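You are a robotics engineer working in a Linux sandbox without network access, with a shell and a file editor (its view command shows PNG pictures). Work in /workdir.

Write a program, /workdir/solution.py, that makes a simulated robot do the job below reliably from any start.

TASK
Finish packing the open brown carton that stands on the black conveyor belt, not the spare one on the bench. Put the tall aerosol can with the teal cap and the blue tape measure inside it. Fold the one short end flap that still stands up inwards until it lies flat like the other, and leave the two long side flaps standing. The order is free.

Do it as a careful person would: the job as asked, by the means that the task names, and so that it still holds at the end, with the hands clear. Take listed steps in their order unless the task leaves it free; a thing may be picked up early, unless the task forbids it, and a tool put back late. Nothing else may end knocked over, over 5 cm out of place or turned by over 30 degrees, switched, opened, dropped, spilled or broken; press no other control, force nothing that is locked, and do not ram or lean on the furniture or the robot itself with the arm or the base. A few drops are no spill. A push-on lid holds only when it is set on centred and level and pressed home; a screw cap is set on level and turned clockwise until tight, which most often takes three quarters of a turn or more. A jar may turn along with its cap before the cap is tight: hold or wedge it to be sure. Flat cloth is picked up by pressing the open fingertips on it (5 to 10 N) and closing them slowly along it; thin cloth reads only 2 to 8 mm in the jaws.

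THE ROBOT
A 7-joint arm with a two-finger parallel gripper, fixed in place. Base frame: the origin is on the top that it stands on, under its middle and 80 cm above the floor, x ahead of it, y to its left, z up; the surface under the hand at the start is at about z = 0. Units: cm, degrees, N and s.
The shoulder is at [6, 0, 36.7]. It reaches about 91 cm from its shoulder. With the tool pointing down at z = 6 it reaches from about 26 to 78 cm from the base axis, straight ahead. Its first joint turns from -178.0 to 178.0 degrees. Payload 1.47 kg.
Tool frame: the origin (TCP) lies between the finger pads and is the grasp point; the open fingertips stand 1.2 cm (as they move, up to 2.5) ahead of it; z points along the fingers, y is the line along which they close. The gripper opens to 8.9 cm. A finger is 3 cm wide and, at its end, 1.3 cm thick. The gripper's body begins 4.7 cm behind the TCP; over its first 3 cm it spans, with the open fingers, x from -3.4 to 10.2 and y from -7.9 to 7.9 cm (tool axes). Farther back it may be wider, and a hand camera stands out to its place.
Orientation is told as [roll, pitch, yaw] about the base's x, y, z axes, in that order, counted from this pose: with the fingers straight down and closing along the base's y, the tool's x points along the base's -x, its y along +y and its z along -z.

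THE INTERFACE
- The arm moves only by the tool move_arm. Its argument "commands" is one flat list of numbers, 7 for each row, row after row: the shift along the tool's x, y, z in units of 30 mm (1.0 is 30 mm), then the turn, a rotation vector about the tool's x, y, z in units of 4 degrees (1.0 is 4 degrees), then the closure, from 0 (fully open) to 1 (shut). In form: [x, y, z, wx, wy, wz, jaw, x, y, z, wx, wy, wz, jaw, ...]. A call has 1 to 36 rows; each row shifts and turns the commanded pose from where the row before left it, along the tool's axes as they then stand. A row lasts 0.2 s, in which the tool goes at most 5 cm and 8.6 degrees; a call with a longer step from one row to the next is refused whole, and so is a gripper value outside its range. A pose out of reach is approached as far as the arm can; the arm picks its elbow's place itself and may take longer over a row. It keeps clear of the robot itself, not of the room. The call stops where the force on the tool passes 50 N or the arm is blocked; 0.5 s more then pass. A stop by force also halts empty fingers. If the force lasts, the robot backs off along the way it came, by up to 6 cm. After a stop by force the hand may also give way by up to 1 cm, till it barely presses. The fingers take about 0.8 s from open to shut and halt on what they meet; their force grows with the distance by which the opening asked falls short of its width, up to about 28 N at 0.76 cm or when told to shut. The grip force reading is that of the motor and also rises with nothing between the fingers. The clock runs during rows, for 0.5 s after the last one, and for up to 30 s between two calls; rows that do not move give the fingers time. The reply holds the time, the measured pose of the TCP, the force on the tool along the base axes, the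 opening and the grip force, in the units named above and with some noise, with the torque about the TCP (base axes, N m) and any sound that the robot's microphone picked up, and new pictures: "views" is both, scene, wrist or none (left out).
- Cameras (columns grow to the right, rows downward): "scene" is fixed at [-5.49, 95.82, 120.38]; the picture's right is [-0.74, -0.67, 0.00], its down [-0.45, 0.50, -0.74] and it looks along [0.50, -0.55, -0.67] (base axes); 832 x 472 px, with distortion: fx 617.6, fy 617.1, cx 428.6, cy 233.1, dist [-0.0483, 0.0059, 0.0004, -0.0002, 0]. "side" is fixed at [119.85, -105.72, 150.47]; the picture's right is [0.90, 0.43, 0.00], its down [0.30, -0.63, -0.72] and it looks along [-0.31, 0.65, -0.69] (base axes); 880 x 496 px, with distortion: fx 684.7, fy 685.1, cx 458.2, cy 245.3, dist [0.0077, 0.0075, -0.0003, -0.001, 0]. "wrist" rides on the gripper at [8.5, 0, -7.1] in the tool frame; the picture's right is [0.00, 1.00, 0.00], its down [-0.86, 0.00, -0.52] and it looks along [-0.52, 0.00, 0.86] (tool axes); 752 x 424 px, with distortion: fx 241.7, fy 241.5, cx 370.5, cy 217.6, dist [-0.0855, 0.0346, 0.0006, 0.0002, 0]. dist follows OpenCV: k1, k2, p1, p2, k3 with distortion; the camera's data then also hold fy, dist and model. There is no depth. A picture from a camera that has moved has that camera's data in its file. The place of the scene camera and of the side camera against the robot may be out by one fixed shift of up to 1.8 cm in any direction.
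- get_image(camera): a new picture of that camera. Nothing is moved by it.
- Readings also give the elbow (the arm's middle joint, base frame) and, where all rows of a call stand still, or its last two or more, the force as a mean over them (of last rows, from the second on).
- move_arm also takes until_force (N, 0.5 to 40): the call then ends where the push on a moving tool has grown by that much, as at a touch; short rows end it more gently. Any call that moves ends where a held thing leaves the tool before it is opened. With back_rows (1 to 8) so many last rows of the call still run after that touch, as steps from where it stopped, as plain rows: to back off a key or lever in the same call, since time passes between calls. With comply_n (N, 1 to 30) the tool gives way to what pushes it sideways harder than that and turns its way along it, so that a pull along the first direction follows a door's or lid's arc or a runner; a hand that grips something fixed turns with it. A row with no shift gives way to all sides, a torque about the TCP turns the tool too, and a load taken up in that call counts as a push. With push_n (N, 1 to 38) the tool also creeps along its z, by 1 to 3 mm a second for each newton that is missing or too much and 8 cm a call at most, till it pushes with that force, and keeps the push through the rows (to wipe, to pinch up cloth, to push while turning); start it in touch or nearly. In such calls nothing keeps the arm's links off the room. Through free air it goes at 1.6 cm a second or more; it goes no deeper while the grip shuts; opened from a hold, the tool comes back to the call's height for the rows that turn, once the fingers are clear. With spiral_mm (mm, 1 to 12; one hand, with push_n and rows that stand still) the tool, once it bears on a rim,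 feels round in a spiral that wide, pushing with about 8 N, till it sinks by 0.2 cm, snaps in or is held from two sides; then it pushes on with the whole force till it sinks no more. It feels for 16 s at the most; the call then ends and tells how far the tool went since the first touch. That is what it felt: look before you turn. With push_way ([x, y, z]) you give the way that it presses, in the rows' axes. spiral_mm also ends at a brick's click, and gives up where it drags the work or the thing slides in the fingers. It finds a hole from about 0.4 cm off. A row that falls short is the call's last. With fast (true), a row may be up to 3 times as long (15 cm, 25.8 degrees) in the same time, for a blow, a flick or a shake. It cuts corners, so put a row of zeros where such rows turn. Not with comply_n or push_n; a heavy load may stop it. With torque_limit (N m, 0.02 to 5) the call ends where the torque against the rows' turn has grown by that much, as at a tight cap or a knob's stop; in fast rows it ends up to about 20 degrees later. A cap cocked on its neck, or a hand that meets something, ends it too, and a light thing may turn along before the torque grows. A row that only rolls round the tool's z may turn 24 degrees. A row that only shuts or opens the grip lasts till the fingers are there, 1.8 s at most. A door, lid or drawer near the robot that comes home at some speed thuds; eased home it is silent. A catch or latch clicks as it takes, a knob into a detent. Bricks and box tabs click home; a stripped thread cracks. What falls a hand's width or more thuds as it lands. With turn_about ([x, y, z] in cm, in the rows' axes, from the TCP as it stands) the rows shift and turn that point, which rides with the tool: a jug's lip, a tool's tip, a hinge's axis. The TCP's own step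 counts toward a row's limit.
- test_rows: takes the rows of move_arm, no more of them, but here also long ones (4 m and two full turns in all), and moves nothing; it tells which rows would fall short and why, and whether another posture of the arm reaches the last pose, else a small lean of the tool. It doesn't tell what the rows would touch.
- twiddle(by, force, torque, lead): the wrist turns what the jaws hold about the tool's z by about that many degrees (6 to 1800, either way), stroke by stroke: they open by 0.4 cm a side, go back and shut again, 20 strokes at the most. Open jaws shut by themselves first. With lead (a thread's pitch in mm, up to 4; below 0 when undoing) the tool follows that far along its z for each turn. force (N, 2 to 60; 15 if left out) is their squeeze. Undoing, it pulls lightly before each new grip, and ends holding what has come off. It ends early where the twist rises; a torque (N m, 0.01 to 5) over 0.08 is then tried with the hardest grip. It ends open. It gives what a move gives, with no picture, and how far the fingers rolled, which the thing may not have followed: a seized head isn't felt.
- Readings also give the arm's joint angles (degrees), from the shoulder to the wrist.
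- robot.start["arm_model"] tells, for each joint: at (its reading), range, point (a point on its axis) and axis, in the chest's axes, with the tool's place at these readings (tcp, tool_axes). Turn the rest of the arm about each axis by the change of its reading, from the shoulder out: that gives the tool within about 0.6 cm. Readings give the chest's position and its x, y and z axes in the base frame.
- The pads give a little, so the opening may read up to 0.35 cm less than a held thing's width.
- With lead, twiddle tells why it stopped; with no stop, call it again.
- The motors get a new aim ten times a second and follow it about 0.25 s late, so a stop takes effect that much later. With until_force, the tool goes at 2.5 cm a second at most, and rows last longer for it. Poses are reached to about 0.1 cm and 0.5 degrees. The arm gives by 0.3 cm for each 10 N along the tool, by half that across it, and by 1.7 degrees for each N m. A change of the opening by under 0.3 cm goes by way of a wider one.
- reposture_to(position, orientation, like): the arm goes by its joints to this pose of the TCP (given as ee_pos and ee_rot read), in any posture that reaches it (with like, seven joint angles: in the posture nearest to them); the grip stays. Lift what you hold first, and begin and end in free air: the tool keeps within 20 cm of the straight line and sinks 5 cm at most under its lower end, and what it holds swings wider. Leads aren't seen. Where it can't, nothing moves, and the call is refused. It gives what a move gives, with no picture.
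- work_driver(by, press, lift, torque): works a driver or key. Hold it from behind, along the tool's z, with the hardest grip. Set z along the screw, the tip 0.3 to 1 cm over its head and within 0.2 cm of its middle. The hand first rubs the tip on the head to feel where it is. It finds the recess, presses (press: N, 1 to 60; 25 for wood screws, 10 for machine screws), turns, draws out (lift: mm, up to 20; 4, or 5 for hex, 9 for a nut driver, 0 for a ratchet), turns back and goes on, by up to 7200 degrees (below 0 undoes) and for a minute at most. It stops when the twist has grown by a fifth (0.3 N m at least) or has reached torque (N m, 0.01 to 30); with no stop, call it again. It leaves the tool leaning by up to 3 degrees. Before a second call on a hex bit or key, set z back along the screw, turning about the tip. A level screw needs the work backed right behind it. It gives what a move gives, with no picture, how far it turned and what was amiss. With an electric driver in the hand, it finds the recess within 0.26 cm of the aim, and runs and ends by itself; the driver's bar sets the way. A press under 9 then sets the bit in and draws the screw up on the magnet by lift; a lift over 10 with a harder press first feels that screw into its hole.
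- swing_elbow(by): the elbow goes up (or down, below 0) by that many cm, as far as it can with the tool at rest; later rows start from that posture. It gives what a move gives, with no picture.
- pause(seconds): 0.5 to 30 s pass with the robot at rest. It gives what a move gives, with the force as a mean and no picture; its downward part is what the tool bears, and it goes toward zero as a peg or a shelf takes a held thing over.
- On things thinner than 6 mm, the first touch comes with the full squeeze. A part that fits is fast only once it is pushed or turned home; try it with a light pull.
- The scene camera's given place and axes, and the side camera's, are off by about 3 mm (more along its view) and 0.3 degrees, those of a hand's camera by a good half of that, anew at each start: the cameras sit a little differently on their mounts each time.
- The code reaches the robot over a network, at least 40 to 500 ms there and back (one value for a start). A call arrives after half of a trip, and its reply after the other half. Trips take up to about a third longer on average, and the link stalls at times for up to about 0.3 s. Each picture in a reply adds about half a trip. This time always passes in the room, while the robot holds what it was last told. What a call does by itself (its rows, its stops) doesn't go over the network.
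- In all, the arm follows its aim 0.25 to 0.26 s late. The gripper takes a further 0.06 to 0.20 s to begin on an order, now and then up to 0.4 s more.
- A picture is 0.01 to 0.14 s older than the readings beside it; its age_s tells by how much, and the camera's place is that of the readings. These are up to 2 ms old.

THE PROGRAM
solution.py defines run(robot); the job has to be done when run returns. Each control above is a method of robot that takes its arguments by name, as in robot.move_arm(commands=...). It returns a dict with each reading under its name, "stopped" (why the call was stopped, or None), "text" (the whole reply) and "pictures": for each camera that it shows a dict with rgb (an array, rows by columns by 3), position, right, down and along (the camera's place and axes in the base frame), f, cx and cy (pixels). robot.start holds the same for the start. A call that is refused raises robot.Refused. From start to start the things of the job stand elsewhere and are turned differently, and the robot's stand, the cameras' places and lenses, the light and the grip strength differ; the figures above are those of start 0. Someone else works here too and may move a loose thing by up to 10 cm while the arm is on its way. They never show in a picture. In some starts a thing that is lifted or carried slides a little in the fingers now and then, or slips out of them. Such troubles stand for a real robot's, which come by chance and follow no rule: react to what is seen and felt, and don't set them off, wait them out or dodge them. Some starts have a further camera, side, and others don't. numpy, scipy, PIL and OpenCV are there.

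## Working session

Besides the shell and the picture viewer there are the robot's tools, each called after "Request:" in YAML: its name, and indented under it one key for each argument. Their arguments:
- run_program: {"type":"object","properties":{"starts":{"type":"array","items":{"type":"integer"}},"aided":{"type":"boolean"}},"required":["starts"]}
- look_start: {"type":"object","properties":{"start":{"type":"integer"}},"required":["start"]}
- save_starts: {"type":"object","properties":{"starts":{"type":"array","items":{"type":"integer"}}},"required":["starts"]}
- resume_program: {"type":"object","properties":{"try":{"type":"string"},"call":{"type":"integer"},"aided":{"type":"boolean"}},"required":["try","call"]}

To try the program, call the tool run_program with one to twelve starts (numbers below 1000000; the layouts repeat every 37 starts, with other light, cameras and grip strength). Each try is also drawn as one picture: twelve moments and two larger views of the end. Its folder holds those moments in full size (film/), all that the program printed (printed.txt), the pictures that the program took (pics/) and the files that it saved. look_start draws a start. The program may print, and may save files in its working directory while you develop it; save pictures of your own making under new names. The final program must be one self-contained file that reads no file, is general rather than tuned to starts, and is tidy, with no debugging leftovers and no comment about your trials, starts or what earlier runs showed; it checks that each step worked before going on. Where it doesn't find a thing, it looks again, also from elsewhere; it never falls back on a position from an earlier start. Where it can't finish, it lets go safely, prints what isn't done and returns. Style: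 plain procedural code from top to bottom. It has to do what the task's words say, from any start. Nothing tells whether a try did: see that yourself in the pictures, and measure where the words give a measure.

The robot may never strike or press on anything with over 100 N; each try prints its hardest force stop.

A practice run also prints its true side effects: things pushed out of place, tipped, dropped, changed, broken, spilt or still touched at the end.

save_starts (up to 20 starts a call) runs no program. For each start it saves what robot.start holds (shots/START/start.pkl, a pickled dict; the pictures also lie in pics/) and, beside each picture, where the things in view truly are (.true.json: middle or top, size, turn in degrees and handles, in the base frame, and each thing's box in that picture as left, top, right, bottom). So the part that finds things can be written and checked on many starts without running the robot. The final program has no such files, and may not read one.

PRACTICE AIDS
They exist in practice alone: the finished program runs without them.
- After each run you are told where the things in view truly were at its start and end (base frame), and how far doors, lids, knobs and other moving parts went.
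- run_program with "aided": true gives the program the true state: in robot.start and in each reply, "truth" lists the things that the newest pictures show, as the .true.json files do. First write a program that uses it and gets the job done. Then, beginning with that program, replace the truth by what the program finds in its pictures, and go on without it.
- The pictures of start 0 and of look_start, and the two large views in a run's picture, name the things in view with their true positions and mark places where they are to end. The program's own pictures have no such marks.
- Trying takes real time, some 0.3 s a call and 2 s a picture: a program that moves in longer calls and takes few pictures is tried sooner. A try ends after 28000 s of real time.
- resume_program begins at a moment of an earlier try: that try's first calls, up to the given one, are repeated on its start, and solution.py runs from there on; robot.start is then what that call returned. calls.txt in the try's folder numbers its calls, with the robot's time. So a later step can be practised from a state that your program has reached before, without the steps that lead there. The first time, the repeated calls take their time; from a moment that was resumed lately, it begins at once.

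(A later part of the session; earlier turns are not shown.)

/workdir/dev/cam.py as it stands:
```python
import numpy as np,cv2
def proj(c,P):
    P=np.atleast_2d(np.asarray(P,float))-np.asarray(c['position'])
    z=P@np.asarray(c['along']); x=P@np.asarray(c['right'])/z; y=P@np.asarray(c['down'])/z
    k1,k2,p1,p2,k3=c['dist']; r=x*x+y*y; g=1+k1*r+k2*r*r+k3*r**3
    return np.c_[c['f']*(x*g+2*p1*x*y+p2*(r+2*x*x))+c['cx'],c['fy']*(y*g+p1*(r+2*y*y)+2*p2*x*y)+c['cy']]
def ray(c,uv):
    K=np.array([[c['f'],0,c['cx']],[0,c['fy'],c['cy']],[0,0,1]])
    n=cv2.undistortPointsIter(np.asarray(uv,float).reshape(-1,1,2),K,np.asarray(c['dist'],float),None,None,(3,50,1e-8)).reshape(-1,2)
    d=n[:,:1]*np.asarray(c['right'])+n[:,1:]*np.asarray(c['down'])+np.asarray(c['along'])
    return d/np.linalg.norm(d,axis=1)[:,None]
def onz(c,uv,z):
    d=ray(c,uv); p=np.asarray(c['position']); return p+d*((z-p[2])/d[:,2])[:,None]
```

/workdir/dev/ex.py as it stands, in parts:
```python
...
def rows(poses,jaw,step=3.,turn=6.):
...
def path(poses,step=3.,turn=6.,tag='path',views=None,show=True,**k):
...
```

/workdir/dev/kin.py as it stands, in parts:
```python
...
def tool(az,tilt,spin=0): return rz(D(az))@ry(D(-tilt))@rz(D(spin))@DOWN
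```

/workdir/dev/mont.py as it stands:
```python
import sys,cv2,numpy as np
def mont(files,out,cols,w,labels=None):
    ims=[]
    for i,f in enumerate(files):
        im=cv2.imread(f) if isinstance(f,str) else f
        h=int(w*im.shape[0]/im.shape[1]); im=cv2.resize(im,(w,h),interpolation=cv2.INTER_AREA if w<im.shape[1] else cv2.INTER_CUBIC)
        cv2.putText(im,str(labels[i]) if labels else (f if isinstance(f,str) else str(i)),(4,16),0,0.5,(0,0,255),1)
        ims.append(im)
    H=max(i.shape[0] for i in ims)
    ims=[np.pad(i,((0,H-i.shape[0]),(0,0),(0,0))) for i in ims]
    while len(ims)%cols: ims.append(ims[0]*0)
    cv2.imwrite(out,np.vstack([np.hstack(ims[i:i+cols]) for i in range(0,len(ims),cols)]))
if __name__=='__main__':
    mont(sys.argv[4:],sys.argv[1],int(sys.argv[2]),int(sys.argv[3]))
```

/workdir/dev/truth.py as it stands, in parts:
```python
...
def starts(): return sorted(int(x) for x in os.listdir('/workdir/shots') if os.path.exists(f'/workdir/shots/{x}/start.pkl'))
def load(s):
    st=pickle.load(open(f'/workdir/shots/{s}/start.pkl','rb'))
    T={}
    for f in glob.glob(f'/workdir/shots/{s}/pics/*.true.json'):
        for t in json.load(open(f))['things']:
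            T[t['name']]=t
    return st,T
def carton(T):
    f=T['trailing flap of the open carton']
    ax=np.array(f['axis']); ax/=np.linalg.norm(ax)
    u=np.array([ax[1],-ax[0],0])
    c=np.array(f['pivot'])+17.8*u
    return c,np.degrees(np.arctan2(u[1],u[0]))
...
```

View /tmp/m1.png

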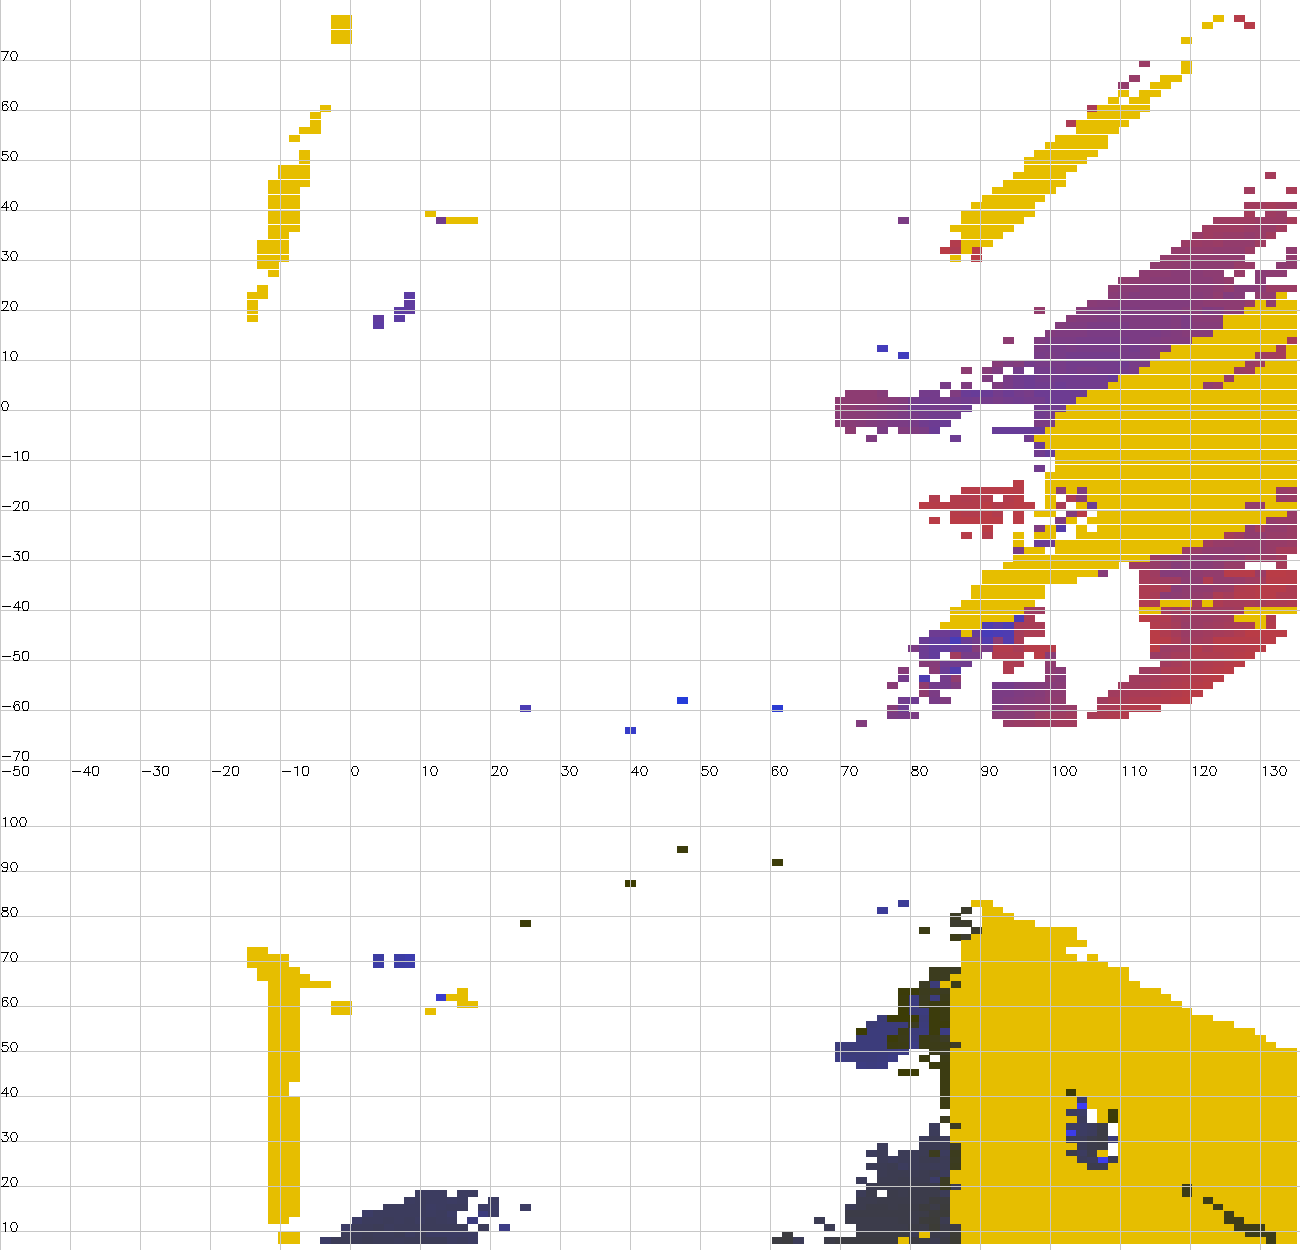

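```bash
cd /workdir; cat > /tmp/a.py <<'E'
import sys; sys.path.insert(0,'/workdir/dev')
from truth import *; from cam import *; from kin import rz,ry,D; from mont import mont
import itertools
def box(im,c,ctr,R,h,col,K=1):
    for s in itertools.product((-1,1),repeat=3):
        for k in range(3):
            if s[k]<0:
                a=np.array(s)*h; b=a.copy(); b[k]*=-1; P=ctr+np.linspace(a,b,30)@R.T; d=P-c['position']; P=P[(d@c['along'])>.6*np.linalg.norm(d,axis=1)]
                if len(P)>1: cv2.polylines(im,[((proj(c,P)+.5)*K).astype('i4')],False,col,1)
ims=[]
for s,n in((4,'side'),(9,'scene'),(33,'scene'),(34,'side'),(8,'side'),(28,'side')):
    st,T=load(s); p=np.array(T['arm tip roller']['centre']) if 'arm tip roller' in T else np.array([50.3,50.3,49.5]); a=np.round(np.degrees(np.arctan2(p[1],p[0]))/45)*45
    R=rz(D(a)); o=p*[1,1,0]-R@[71.1,0,0]; c=st['pictures'][n]; im=cv2.resize(c['rgb'][...,::-1],None,fx=1.5,fy=1.5)
    for ctr,Q,h in(((79,0,55),ry(D(-35)),(12,5,4.5)),((100,0,62),np.eye(3),(14,5,5)),((-9.5,43,50),np.eye(3),(2.5,2.5,50)),((90,43,50),np.eye(3),(2.5,2.5,50)),((90,-39,50),np.eye(3),(2.5,2.5,50)),((65,-34.5,3),np.eye(3),(23.5,10,4)),((39,0,0),np.eye(3),(50,18.5,0)),((8,-39.5,6),np.eye(3),(33,11,6.5))):
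        box(im,c,o+R@ctr,R@Q,np.array(h,float),(0,0,255),1.5)
    box(im,c,np.array([-12,12,55]),np.eye(3),np.array([3,3,45.]),(0,255,0),1.5); box(im,c,np.array([0,0,8.5]),np.eye(3),np.array([16,16,1.5]),(0,255,0),1.5)
    ims.append(im)
mont(ims,'/tmp/m1.png',2,980)
E
python3 /tmp/a.py
```

```text
(no output)
```

View /tmp/m1.png

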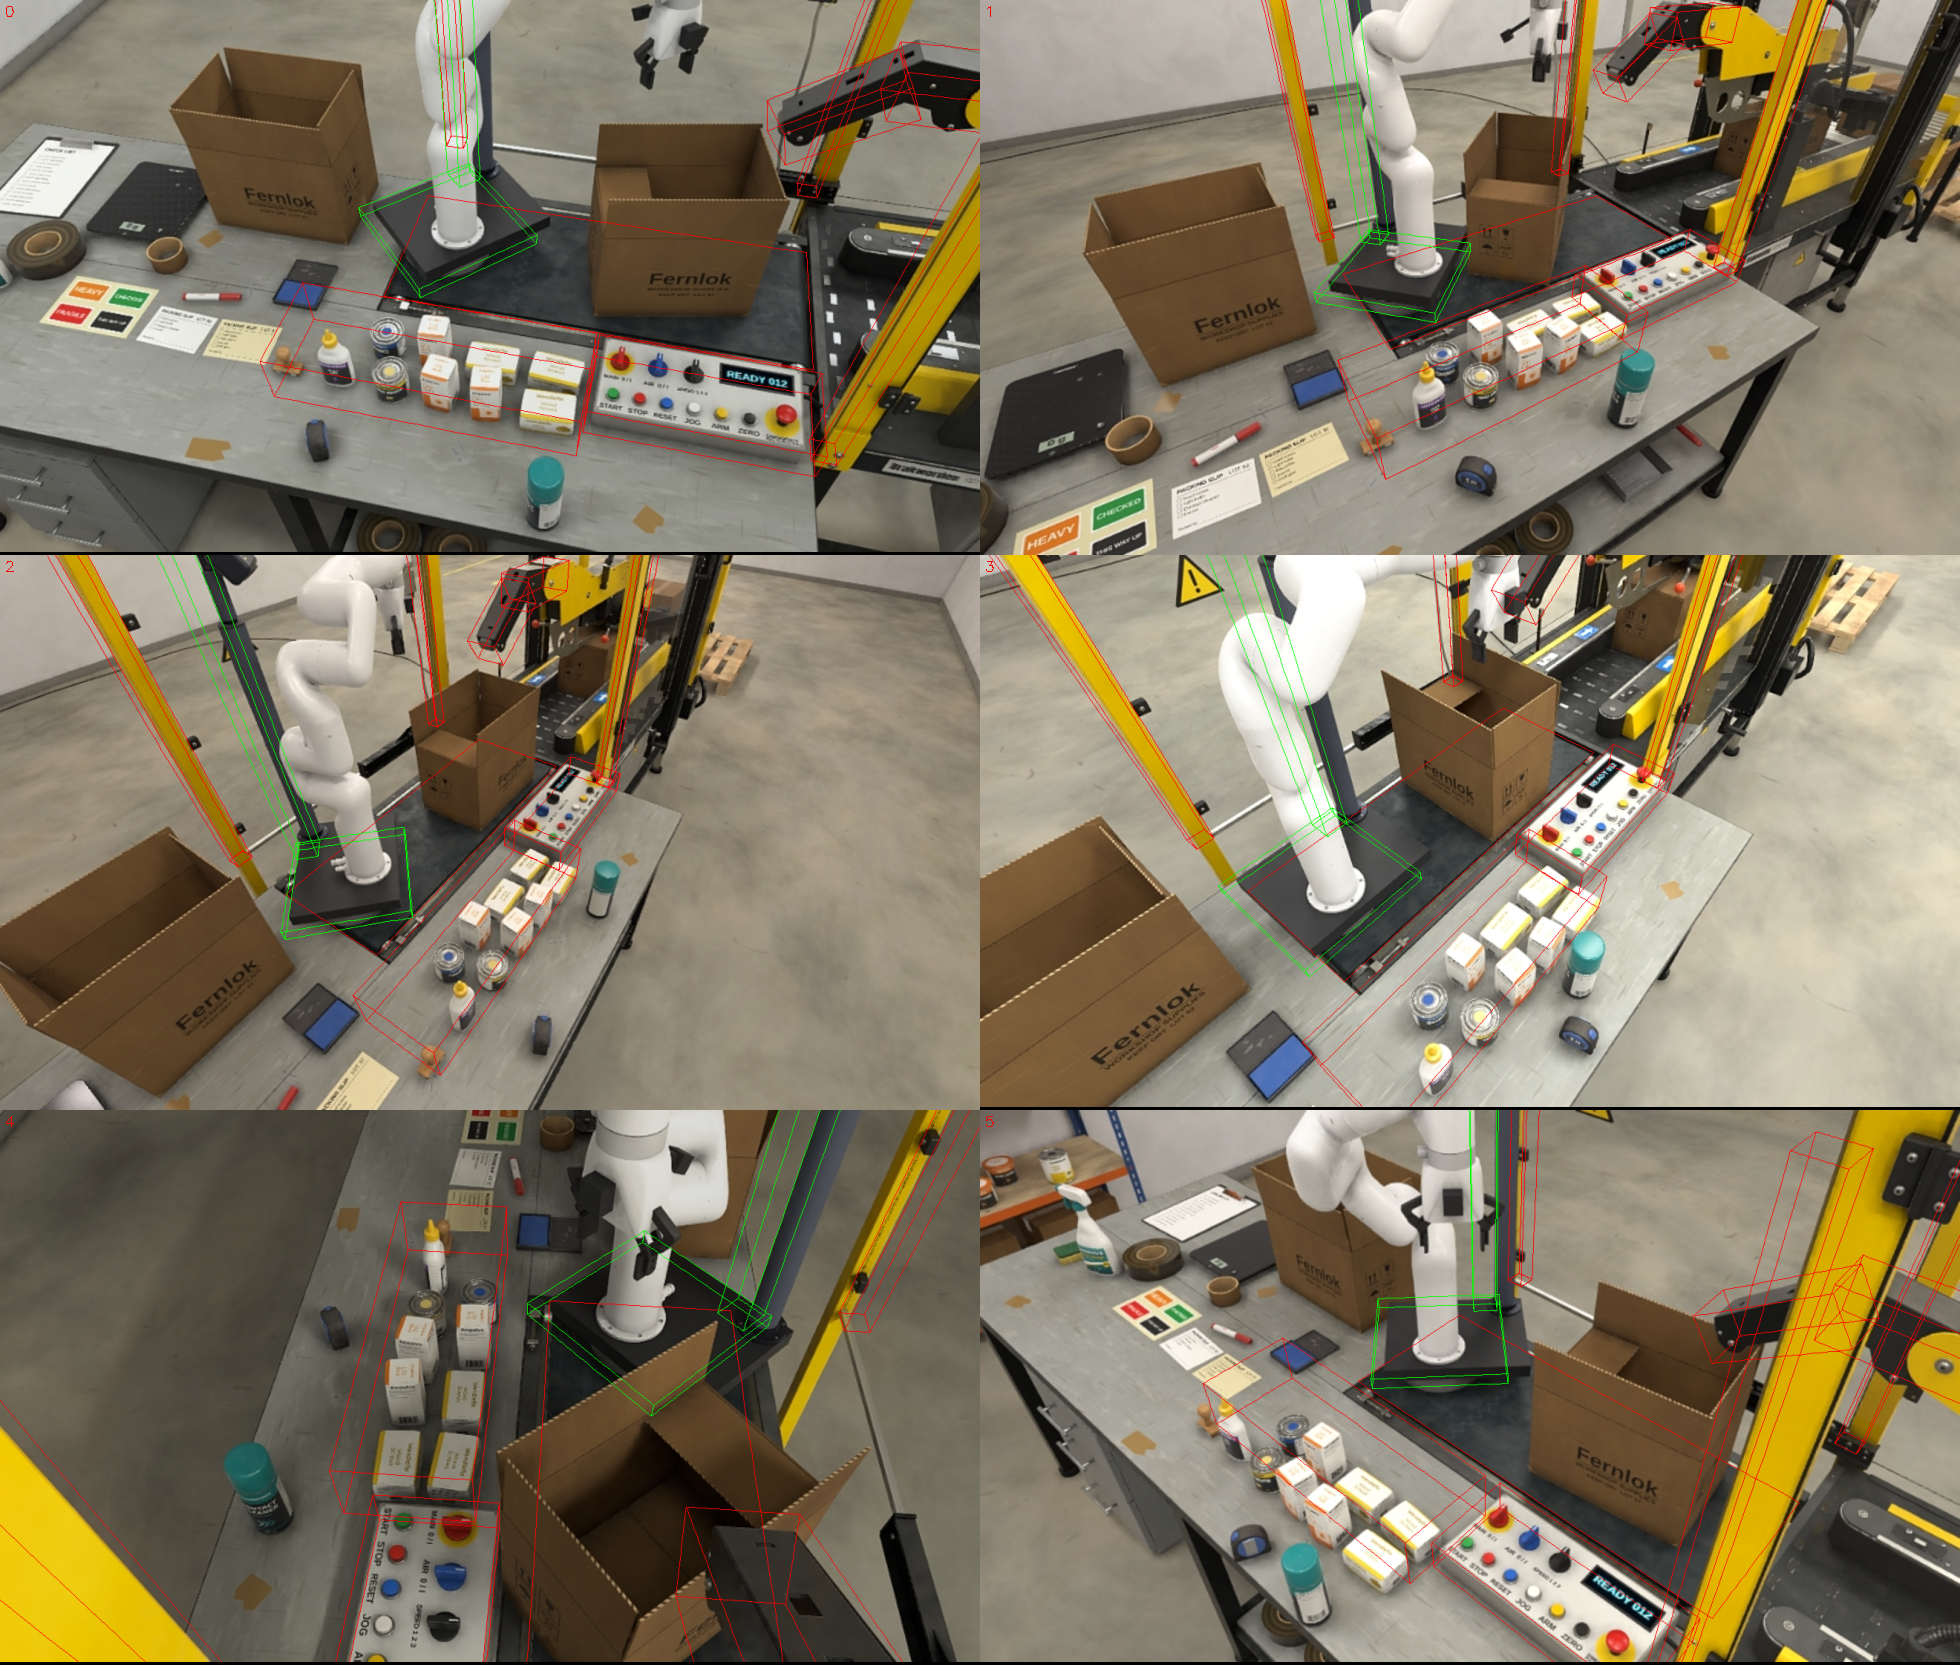

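```bash
cd /workdir; mkdir -p src; cat > src/p0_head.py <<'E'
"""Pack the carton on the conveyor: put in the tape measure and the can, fold the standing end flap.

Units are cm and degrees. A pose is a pair (position, rotation matrix) in the robot's base frame.
"""
import cv2
import numpy as np
from scipy.optimize import least_squares
from scipy.spatial.transform import Rotation

UP = np.array([0.0, 0.0, 1.0])
DOWNWARD = np.diag([-1.0, 1.0, -1.0])

# The arm: offset and twist before each joint, and the joints' ranges.
LINKS = [((6, 0, 36.7), 0), ((0, 0, 0), -90), ((0, -29.3, 0), 90), ((5.25, 0, 0), 90),
         ((7.75, -34.25, 0), 90), ((0, 0, 0), 90), ((7.6, 9.7, 0), -90)]
SHOULDER = np.array(LINKS[0][0], float)
JOINT_MIN = np.array([-160.0, -100, -160, 27, -160, -70, -165])
JOINT_MAX = np.array([160.0, 105, 160, 165, 160, 150, 165])

# Its shape, as capsules: link (7 is the tool frame), the two ends, radius.
CAPSULES = [
    (1, (0, 0, 7.7), (0, -11, 7.5), 4.7), (1, (0, -11, 0), (0, -19, 0), 4.5),
    (2, (0, 0, -10), (1.6, 2, -1.4), 4.5), (2, (5, 2.4, 0), (5.2, -2.6, 0), 4.6),
    (3, (0, 0, 7), (6.4, -7.5, 7), 4.5), (3, (7.8, -8, 0), (7.8, -18, 0), 4.4),
    (4, (0, 0, -17.4), (0, 2, -14), 4.1), (4, (0, 2, -14), (0, 6.7, -5.5), 3.7),
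    (4, (0, 6.7, -5.5), (0, 6, 0), 3.6), (4, (0, 1, -12), (0, 3, -3), 3.3),
    (5, (0, 0, -1), (0, 0, 2), 4.1), (5, (0, 0, 1), (7.6, -0.5, 0), 3.9),
    (5, (7.6, 0, 0), (7.6, 10, 0), 3.9), (5, (2.5, 2.3, 0.5), (6.6, 5, 0.5), 3.6),
    (7, (0, -2, -12.4), (0, -2.2, -7.8), 3.3), (7, (0, 2, -12.4), (0, 2.2, -7.8), 3.3),
    (7, (-1.8, -3.4, -6.2), (-1.8, 3.4, -6.2), 1.6), (7, (1.8, -3.4, -6.2), (1.8, 3.4, -6.2), 1.6),
    (7, (4.5, 0, -12), (7.5, 0, -9.5), 1.5), (7, (9.2, 0, -8.3), (9.2, 0, -8.3), 2.3),
    (7, (-4, 0, -8.3), (-4, 0, -10.5), 2.3)]

# The things of the job.
CARTON_HALF = np.array([17.8, 11.8])
CARTON_FLOOR, CARTON_RIM, FLAP = 0.8, 25.2, 11.4
CAN_RADIUS, CAN_HEIGHT, CAP_HEIGHT = 3.3, 17.6, 4.6
TAPE_SIZE = np.array([7.2, 3.2, 6.7])

# The packing station, in its own frame: x along the belt, z up from the belt's top.
BELT_X, BELT_Y = (-11.0, 89.0), (-18.5, 18.5)
BENCH_Z = -0.6
PANEL = ((65, -34.5, 3.5), (23.5, 10, 4.5))
GOODS = ((8, -39, 6), (33, 10.5, 7))
SPARE_CARTON = ((-43, 6, 18), (19.5, 14, 19.5))
FIXTURES = [PANEL, SPARE_CARTON, ((40, 50, 60), (55, 9, 80)), ((120, 0, 60), (32.5, 60, 80))]
FOLDING_ARM = ((79, 0, 55), (12, 5, 4.5), -35)

E
cat > src/p1_geo.py <<'E'

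# ---------------------------------------------------------------- geometry

def turn(axis, degrees):
    """Rotation matrices about the x (0), y (1) or z (2) axis, for one angle or an array of them."""
    angle = np.radians(degrees)
    i, j = (axis + 1) % 3, (axis + 2) % 3
    matrix = np.zeros(np.shape(angle) + (3, 3))
    matrix[..., axis, axis] = 1
    matrix[..., i, i] = matrix[..., j, j] = np.cos(angle)
    matrix[..., j, i] = np.sin(angle)
    matrix[..., i, j] = -np.sin(angle)
    return matrix


def apply(rotation, vector):
    return (rotation @ np.asarray(vector, float)[..., None])[..., 0]


def vec(x, y, z):
    return np.stack(np.broadcast_arrays(x, y, z), -1).astype(float)


def wrap(degrees):
    return (degrees + 180) % 360 - 180


def heading(vector):
    return np.degrees(np.arctan2(vector[..., 1], vector[..., 0]))


def bearing(point):
    return heading(point - SHOULDER)


def reach(point):
    return np.linalg.norm((point - SHOULDER)[..., :2], axis=-1)


def hand(yaw, lean=0.0, toward=0.0):
    """Fingers down with the hand's camera on the side `yaw`, then leaned to point `toward` a heading."""
    return turn(2, toward) @ turn(1, -lean) @ turn(2, yaw - toward + 180) @ DOWNWARD


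def to_world(frame, points):
    return frame[0] + np.asarray(points, float) @ frame[1].T


def to_local(frame, points):
    return (np.asarray(points, float) - frame[0]) @ frame[1]


def box(frame, middle, half, rotation=np.eye(3)):
    return to_world(frame, middle), frame[1] @ rotation, np.array(half, float)


def distance_to_boxes(points, boxes):
    nearest = np.full(points.shape[:-1], 99.0, np.float32)
    flat = points.reshape(-1, 3).astype(np.float32).T
    for middle, axes, half in boxes:
        beyond = np.abs(np.float32(axes.T) @ flat - np.float32(middle @ axes)[:, None]) - np.float32(half)[:, None]
        gap = np.sqrt((np.maximum(beyond, 0) ** 2).sum(0)) + np.minimum(beyond.max(0), 0)
        nearest = np.minimum(nearest, gap.reshape(nearest.shape))
    return nearest


def station_boxes(station):
    """The fixed surroundings, and the robot's own plate and mast."""
    base = (np.zeros(3), np.eye(3))
    return [box(station, *part) for part in FIXTURES] + [
        box(station, FOLDING_ARM[0], FOLDING_ARM[1], turn(1, FOLDING_ARM[2])),
        box(station, (0, 0, BENCH_Z - 10), (200, 200, 10)),
        box(base, (0, 4, 5), (16, 19, 5)), box(base, (6, 0, 20), (5, 5, 20)), box(base, (-12, 18, 60), (4, 4, 60))]


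def carton_boxes(carton, end_flap=True):
    """Walls and flaps. The carton's x axis points from the standing end flap to the folded one."""
    a, b = CARTON_HALF
    top = CARTON_RIM + FLAP + 0.6
    near = CARTON_RIM + FLAP * end_flap
    return [box(carton, (0, b + 0.1, top / 2), (a, 0.35, top / 2)), box(carton, (0, -b - 0.1, top / 2), (a, 0.35, top / 2)),
            box(carton, (-a + 0.2, 0, near / 2), (0.4, b, near / 2)),
            box(carton, (a, 0, CARTON_RIM / 2), (0.2, b, CARTON_RIM / 2)),
            box(carton, (a - FLAP / 2, 0, CARTON_RIM), (FLAP / 2, b, 0.3))]


# ---------------------------------------------------------------- arm model and planning

def link_frames(joints):
    """Origins and axes of the seven links and the tool, for an array of postures."""
    angles = np.array(joints, float)
    angles[..., 3] = 180 - angles[..., 3]
    axes = np.broadcast_to(np.eye(3), angles.shape[:-1] + (3, 3))
    origin, origins, frames = 0, [], []
    for i, (offset, twist) in enumerate(LINKS):
        origin = origin + axes @ np.array(offset, float)
        axes = axes @ turn(0, twist) @ turn(2, angles[..., i])
        origins.append(origin)
        frames.append(axes)
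    return np.stack(origins + [origin + 15 * axes[..., 2]], -2), np.stack(frames + [axes], -3)


def tool_pose(joints):
    origins, frames = link_frames(joints)
    return origins[..., 7, :], frames[..., 7, :, :]


def solve_arm(joints, position, rotation, steps):
    """Least joint motion to the poses, which is how the arm itself follows rows. Also gives the miss."""
    for _ in range(steps):
        origins, frames = link_frames(joints)
        twist = Rotation.from_matrix(rotation @ frames[:, 7].swapaxes(1, 2)).as_rotvec()
        miss = np.concatenate([position - origins[:, 7], 30 * twist], 1)
        axes = frames[:, :7, :, 2] * np.array([1, 1, 1, -1, 1, 1, 1])[:, None]
        jacobian = np.concatenate([np.cross(axes, origins[:, 7:] - origins[:, :7]), 30 * axes], 2)
        change = np.degrees(jacobian @ np.linalg.solve(jacobian.swapaxes(1, 2) @ jacobian + np.eye(6), miss[..., None]))[..., 0]
        joints = joints + change * np.minimum(1, 25 / (np.abs(change).max(1, keepdims=True) + 1e-9))
    return joints, np.linalg.norm(miss, axis=1)


def body_spheres(opening, load=(), fingers=True):
    """Rows of link, centre and radius that cover the arm, the fingers at this opening, and a load."""
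    capsules = CAPSULES + list(load)
    ahead = np.sqrt(5.5 ** 2 - (opening / 2 - 0.9) ** 2) - 4.2
    for side in (-1, 1):
        knuckle = (0, side * (opening / 2 + 2.2), ahead - 4.9)
        capsules.append((7, (0, side * 3.5, -9), knuckle, 1.6))
        for x in (-0.7, 0.7) if fingers else ():
            pad = side * (opening / 2 + 0.65)
            capsules.append((7, (x, pad + side * 0.7, ahead - 3), (x, pad, ahead + 0.4), 0.85))
    return np.array([(link, *centre, radius) for link, a, b, radius in capsules for centre in
                     np.linspace(a, b, 1 + int(np.ceil(np.linalg.norm(np.subtract(a, b)) / max(0.75 * radius, 1.2))))])


def sphere_centres(joints, body):
    origins, frames = link_frames(joints)
    centres = np.empty(origins.shape[:-2] + (len(body), 3))
    for link in np.unique(body[:, 0]).astype(int):
        own = body[:, 0] == link
        centres[..., own, :] = origins[..., link, None, :] + body[own, 1:4] @ frames[..., link, :, :].swapaxes(-1, -2)
    return centres


def clearance(joints, body, boxes):
    """Least gap between the hand or forearm and the boxes, for each posture."""
    outer = body[body[:, 0] >= 2]
    return (distance_to_boxes(sphere_centres(joints, outer), boxes) - outer[:, 4]).min(-1)


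def follow(positions, rotations, swivel):
    """Postures along paths of tool poses, begun with the elbow swivelled so far, and how badly each path fits."""
    azimuth, zero = bearing(positions[:, 0]), np.zeros(len(positions))
    pointing = apply(turn(2, -azimuth), rotations[:, 0, :, 2])
    pitch = np.degrees(np.arctan2(pointing[:, 0], -pointing[:, 2]))
    joints = np.stack([azimuth + swivel, zero + 25, -1.1 * swivel, zero + 75, zero, 80 - pitch, zero], 1)
    local = tool_pose(joints)[1].swapaxes(1, 2) @ rotations[:, 0]
    joints[:, 6] = heading(local[:, :, 0])
    postures, misfit = [], 0
    for k in range(positions.shape[1]):
        joints, miss = solve_arm(joints, positions[:, k], rotations[:, k], 4 if k else 12)
        postures.append(joints)
        misfit = np.maximum(misfit, miss - 0.15 + 0.2 * np.maximum(JOINT_MIN - joints, joints - JOINT_MAX).clip(0).max(1))
    return np.stack(postures, 1), misfit


def plan(path_of, rate, low, high, rounds=9, first=900, brood=160):
    """Search the choices between `low` and `high` for the best path of the tool.

    path_of(*choices) gives the tool's poses; rate(postures, *choices) gives a cost and a shortfall (above 0 is unfit).
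    """
    random = np.random.default_rng(0)
    low, high = np.append(low, -65.0), np.append(high, 65.0)
    trials, kept = random.uniform(low, high, (first, len(low))), []
    for k in range(rounds):
        choices = list(trials[:, :-1].T[..., None])
        positions, rotations = path_of(*choices)
        rotations = np.broadcast_to(rotations, positions.shape + (3,))
        postures, misfit = follow(positions, rotations, trials[:, -1])
        cost, shortfall = rate(postures, *trials[:, :-1].T)
        shortfall = np.maximum(shortfall, 0) + misfit
        total = cost + 20 * shortfall + 2 * (shortfall > 0) + 0.004 * np.abs(trials[:, -1])
        kept += [dict(total=total[i], fits=shortfall[i] <= 0, choices=trials[i], joints=postures[i],
                      path=list(zip(positions[i], rotations[i]))) for i in np.argsort(total)[:24]]
        kept = sorted(kept, key=lambda option: option["total"])[:max(24 - 3 * k, 5)]
        parents = np.array([option["choices"] for option in kept])[random.integers(len(kept), size=brood)]
        spread = (high - low) * 0.12 * 0.75 ** k * (random.random(parents.shape) < 0.7)
        trials = np.clip(parents + random.normal(size=parents.shape) * spread, low, high)
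    return next((option for option in kept if option["fits"]), None)

E
cat > dev/lib.py <<'E'
import sys; sys.path.insert(0,'/workdir/dev')
import glob
for _f in sorted(glob.glob('/workdir/src/p*.py')): exec(compile(open(_f).read(),_f,'exec'))
import truth as TR, time, pickle, json
np.set_printoptions(precision=1,suppress=True,linewidth=200)
def true_station(s,T):
    l=s%37
    if l in(0,2,18,20,23,30): return np.array([45,46,.6]),turn(2,0)
    if l in(10,11): return np.array([64.3,0.7,.6]),turn(2,-45)
    if l==34: return np.zeros(3),turn(2,90)
    if l in(3,15,32): return turn(2,45)@[-5.1,0,0],turn(2,45)
    return np.zeros(3),turn(2,45)
def true_carton(T):
    c,y=TR.carton(T); return c-[0,0,25.2],turn(2,y)
E
grep -l "46.7, 46.7" shots/*/pics/000_scene.true.json | tr '\n' ' '
cat > dev/deep.py <<'E'
from lib import *
def tape_plan(station,carton,**k):
    boxes=station_boxes(station)+carton_boxes(carton)
    body=body_spheres(4.6,[(7,(-1.5,0,3.4),(1.5,0,3.4),2.0),(7,(-1.5,0,1),(1.5,0,1),2.0)])
    steps=np.linspace(0,1,8)**1.3
    def path_of(x,y,drop,spin,lean,toward):
        p=to_world(carton,vec(x,y,CARTON_FLOOR+5.4+drop)); az=bearing(p)
        return p+vec(0,0,steps*(42-drop)),hand(az+spin,lean,az+toward)
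    def rate(q,x,y,drop,spin,lean,toward):
        gap=clearance(q,body,boxes).min(1); return drop+.02*np.abs(lean)-np.minimum(gap,2),1.0-gap
    return plan(path_of,rate,[-15,-9,0,-165,-30,-90],[5,9,30,165,40,90],**k)
def can_plan(station,carton,**k):
    boxes=station_boxes(station)+carton_boxes(carton)
    body=body_spheres(8,[(7,(0,0,0),(0,0,10.5),3.4)])
    steps=np.linspace(0,1,8)**1.3
    def path_of(x,y,drop,spin):
        p=to_world(carton,vec(x,y,CARTON_FLOOR+13.6+drop)); az=bearing(p)
        return p+vec(0,0,steps*(39.5-drop)),hand(az+spin)
    def rate(q,x,y,drop,spin):
        gap=clearance(q,body,boxes).min(1); return drop-np.minimum(gap,2),1.0-gap
    return plan(path_of,rate,[-15,-9,0,-165],[5,9,25,165],**k)
if __name__=='__main__':
  for s in TR.starts()[:36]:
    st,T=TR.load(s); S=true_station(s,T); C=true_carton(T); t=time.time()
    a=tape_plan(S,C); b=can_plan(S,C)
    print(s,to_local(S,C[0])[:2],round(wrap(heading(C[1][:,0])-heading(S[1][:,0]))),'reach %.0f'%reach(C[0]),'rel %.0f'%wrap(heading(C[1][:,0])-bearing(C[0])),'tape',a and a['choices'],'can',b and b['choices'],'%.1f'%(time.time()-t),flush=True)
E
cd dev; python3 deep.py | sed 's/  */ /g'
```

```text
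shots/15/pics/000_scene.true.json shots/3/pics/000_scene.true.json shots/32/pics/000_scene.true.json 0 [36.6 -2.2] 59 reach 87 rel 29 tape [ -7.3 1.4 26.6 -88.5 39.5 -10.9 40.6] can None 4.2
1 [45.3 -2.8] -32 reach 41 rel -34 tape [ -2.2 -3.1 0. 154. -18.8 63.1 2.2] can [ -4.4 3.2 0.4 -116.2 0. ] 3.8
2 [28.2 -4.5] 146 reach 79 rel 115 tape [ 1.9 -0.6 22.4 79.2 39.2 -24.7 44.1] can None 3.0
3 [53.6 -5.9] -23 reach 44 rel -21 tape [ -2.7 -3.6 0. 138.8 -19.7 48.7 3.5] can [ -4. 2.9 0.6 -89.2 -0. ] 2.8
4 [54.5 0.4] -168 reach 50 rel -173 tape [ -3.3 2.4 0.4 117.1 0.2 26.1 19.7] can [-2.6 -0.3 0.4 56. 0. ] 3.5
5 [51. -0.2] 33 reach 47 rel 28 tape [ -1.4 -3.5 0. 151.2 -2.8 60.3 0.8] can [-2.8 -3.6 0.5 89. -0. ] 3.9
6 [45.7 -2.8] 126 reach 42 rel 124 tape [ -3.9 -2.2 0.2 -57.3 -7.3 37.3 -5.4] can [ -6.7 -2.8 0. -115.9 -0. ] 3.8
7 [54.3 2.4] 35 reach 51 rel 28 tape [ -1.4 -2.1 0. 122. -3.8 34.2 -0.6] can [ -2.1 -2.3 0.4 160. 0. ] 3.6
8 [51.7 -2.2] 130 reach 47 rel 127 tape [ -4.2 -3.2 0. -37.6 -6.4 51.3 17. ] can [ -3. -4. 0.3 -164.1 -0. ] 2.8
9 [40.9 1.7] -135 reach 37 rel -144 tape [ -7.2 2.8 0. 118.9 -0. -18.7 -0. ] can [-4.3 2.2 0.1 21.3 0. ] 3.0
10 [30. -2.8] 14 reach 81 rel -14 tape [-5.6 -1.5 17.6 1.6 27.8 17.7 -9.1] can None 3.7
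11 [23.6 10.9] 63 reach 83 rel 24 tape [ -3.7 2.4 19.7 -99.7 35.8 6.5 42.5] can None 3.9
12 [59.1 4.2] -164 reach 56 rel -172 tape [-1.2 0.9 0.6 35.5 -0.2 90. 45.1] can [ 0.9 0.1 6.1 165. -1.7] 3.2
13 [51.6 9. ] -176 reach 49 rel 169 tape [ -7. -2. 0. 148.8 -0. 51.7 3.8] can [ -4.5 -2.6 0.4 -84.1 0. ] 2.7
14 [55.7 -2. ] -86 reach 51 rel -88 tape [ -8. 4.7 0. -134.6 -2.3 62.9 -29.2] can [ -3.3 2. 0.6 149. -0. ] 2.9
15 [43.3 -1.6] -97 reach 34 rel -102 tape [ -0.2 -3.3 0. -50.8 -30. 40.2 -0.1] can [ -4.8 1.8 0.1 119.3 -0. ] 3.7
16 [61.3 -3.9] 23 reach 57 rel 22 tape [ -3.5 -1.3 0. 159. -11.9 68.5 -10. ] can [ -3.3 0.3 0. 160.5 -0. ] 3.0
17 [52. -2.8] 134 reach 48 rel 133 tape [ -2.1 1.7 0. -37.8 -17.7 50.2 2.1] can [ -2.9 -3.6 0.1 -135.3 0. ] 2.9
18 [28.8 -4.3] -18 reach 80 rel -50 tape [ -6.5 0.2 18.9 46.9 28.4 -4.2 -60.2] can None 3.4
19 [62. 0.7] -44 reach 58 rel -49 tape [ -4.2 -2. 0. 152.8 -18.7 48.1 13. ] can [ -6.4 3.5 0.1 -88.6 -4.1] 3.9
20 [25.3 11.6] 45 reach 86 rel 3 tape [ -5.5 1.6 25.3 -51.5 39.4 2.2 26.8] can None 3.2
22 [48.8 5.4] -12 reach 46 rel -24 tape [ -3.4 3.6 0. 154.4 0.1 58.1 8.8] can [ -2.2 2.9 0. -165. -0. ] 2.9
23 [30.7 -1.1] -38 reach 83 rel -71 tape [-11.3 0.3 26.3 -92.4 39. 10.9 24.8] can None 3.1
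24 [49. 7.3] -6 reach 46 rel -21 tape [ -2.8 -0.8 0.1 143.6 -13.5 54.5 -0.9] can [ -3.7 2.6 0.4 -120.8 0. ] 3.2
25 [63.2 3.2] -105 reach 59 rel -112 tape [-1.6 -3. 10.8 20.5 6.8 90. 40.9] can [-1.9 -3.4 3.9 7.1 42.4] 3.9
26 [56.9 4.5] 0 reach 53 rel -9 tape [ -2. -0.2 0. 158.5 -6.1 67.8 3.2] can [ -2.5 3.3 0.7 -149.2 -0. ] 4.8
27 [52. 4.2] -90 reach 48 rel -100 tape [ -5.5 1.5 0. -130.5 -6.5 -42.6 -13. ] can [-3.1 1.7 0.2 98.1 -0. ] 4.3
28 [56.7 0.9] -174 reach 53 rel -180 tape [ -2.2 3.1 0. 116.5 -0.1 56.5 44.8] can [ -0.4 -2.4 0. -38.3 25.4] 3.9
29 [45.1 -3.2] 9 reach 41 rel 8 tape [ -2. -0.6 0. 146.7 -0.2 58.8 -1.7] can [ -3.3 -2.5 0.2 104.5 -0. ] 4.0
30 [41.9 -7.8] -16 reach 89 rel -42 tape [ -9.2 -2.8 28.6 -66.8 40. -5.2 60. ] can None 4.9
31 [49.2 3.7] -96 reach 46 rel -106 tape [ -7. 2.9 0. -100.6 -0. -29.9 -7.5] can [ -4.4 2.2 0.2 104.2 0. ] 4.8
32 [46.4 -1.8] -72 reach 37 rel -76 tape [ -2.9 2.3 0. 114.8 -0. 49.2 -32.6] can [-1.8 2.5 0.4 78.3 -0. ] 4.1
33 [59. -3.8] -180 reach 55 rel 180 tape [-1.1 1.9 0.7 77.5 1. 90. 26.1] can [ -0.9 0.5 0. -29.3 5.5] 4.5
34 [51.9 -0.5] 89 reach 52 rel 83 tape [ -4.2 -3.1 0. -69.1 -7.6 28.6 1.7] can [ -2.5 -3.3 0.2 154.2 0. ] 4.9
35 [55.5 -1.1] 0 reach 51 rel -4 tape [ -8.9 -2.6 0.4 127. -21.4 36.8 0.1] can [ -4.7 3.1 0.1 -67.5 0. ] 4.5
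36 [41.2 -4.8] -158 reach 37 rel -157 tape [ -6. -1.4 0. -127.2 0. 87.5 0.2] can [-1.2 0.3 0.3 49.3 -0. ] 4.9
```

```bash
cd /workdir/dev; cat > /tmp/a.py <<'E'
import sys; sys.path.insert(0,'/workdir/dev')
from deep import *
S=(np.array([45,46,.6]),turn(2,0))
for rel in map(int,sys.argv[1:]):
    out=[]
    for r in (56,59,62,65,68):
        C=(SHOULDER*[1,1,0]+turn(2,43)@[r,0,.6],turn(2,43+rel)); a=tape_plan(S,C); b=can_plan(S,C)
        out.append('%d: %4.1f %4.1f'%(r,a['choices'][2] if a else -1,b['choices'][2] if b else -1))
    print('%5d'%rel,' | '.join(out),flush=True)
E
export OMP_NUM_THREADS=1 OPENBLAS_NUM_THREADS=1; python3 /tmp/a.py 0 30 60 90 120 150 > /tmp/o1 & python3 /tmp/a.py 180 -150 -120 -90 -60 -30 > /tmp/o2; wait; cat /tmp/o1 /tmp/o2
cat > /tmp/b.py <<'E'
from lib import *
from mont import mont
from cam import proj
ims=[]
for s in TR.starts():
    if s%37 not in (0,2,18,20,23,30,10,11): continue
    st,T=TR.load(s); S=true_station(s,T); p=to_world(S,[-4,-15,0])
    for n,c in st['pictures'].items():
        u,v=proj(c,p)[0]; d=(p-c['position'])@c['along']; h=int(22*c['f']/d)
        if d>0 and h>95 and h<u<c['rgb'].shape[1]-h and h<v<c['rgb'].shape[0]-h/2: ims.append(cv2.getRectSubPix(c['rgb'][...,::-1].copy(),(2*h,int(1.5*h)),(u,v)))
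print(len(ims)); mont(ims[:8],'/tmp/m1.png',4,490)
E
PYTHONPATH=/workdir/dev python3 /tmp/b.py
```

```text
    0 56:  0.0  0.7 | 59:  0.1  0.0 | 62:  1.6  0.5 | 65:  5.2  2.5 | 68: 10.3 15.4
   30 56:  0.0  0.1 | 59:  0.0  0.0 | 62:  0.0  0.0 | 65:  4.2  2.2 | 68:  9.3 -1.0
   60 56:  0.0  0.0 | 59:  0.9  0.9 | 62:  3.5  2.5 | 65: 10.2  5.2 | 68: 11.5 24.6
   90 56:  1.8  0.6 | 59:  4.2  3.2 | 62: 10.2 16.3 | 65: 12.8 -1.0 | 68: 14.5 -1.0
  120 56:  0.0  2.4 | 59:  2.6  3.4 | 62:  8.3 14.9 | 65: 10.0 -1.0 | 68: 14.2 -1.0
  150 56:  0.0  2.1 | 59:  1.1  6.3 | 62:  3.8 -1.0 | 65:  5.6 -1.0 | 68: 11.5 -1.0
  180 56:  0.0  0.0 | 59:  0.0 -1.0 | 62:  1.5 -1.0 | 65:  3.5 -1.0 | 68:  8.9 -1.0
 -150 56:  0.0  0.0 | 59:  0.5  6.4 | 62:  2.5 23.7 | 65:  4.6 -1.0 | 68:  8.2 -1.0
 -120 56:  0.1  0.6 | 59:  1.5  4.1 | 62:  7.6 14.8 | 65: 12.3 -1.0 | 68: 15.5 -1.0
  -90 56:  1.1  0.6 | 59:  7.0  3.1 | 62: 10.6 15.4 | 65: 12.5 -1.0 | 68: 14.4 -1.0
  -60 56:  0.0  0.0 | 59:  1.2  0.0 | 62:  5.4  2.6 | 65:  7.0  4.7 | 68: 11.7 24.7
  -30 56:  0.2  0.1 | 59:  0.0  0.0 | 62:  1.1  1.1 | 65:  8.7  2.6 | 68: 11.0 17.1Traceback (most recent call last):
  File "/tmp/b.py", line 1, in <module>
    from lib import *
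  File "/workdir/dev/lib.py", line 3, in <module>
    for _f in sorted(glob.glob('/workdir/src/p*.py')): exec(compile(open(_f).read(),_f,'exec'))
                                                       ~~~~^^^^^^^^^^^^^^^^^^^^^^^^^^^^^^^^^^^^
  File "/workdir/src/p0_head.py", line 5, in <module>
    import cv2
ModuleNotFoundError: No module named 'cv2'
```

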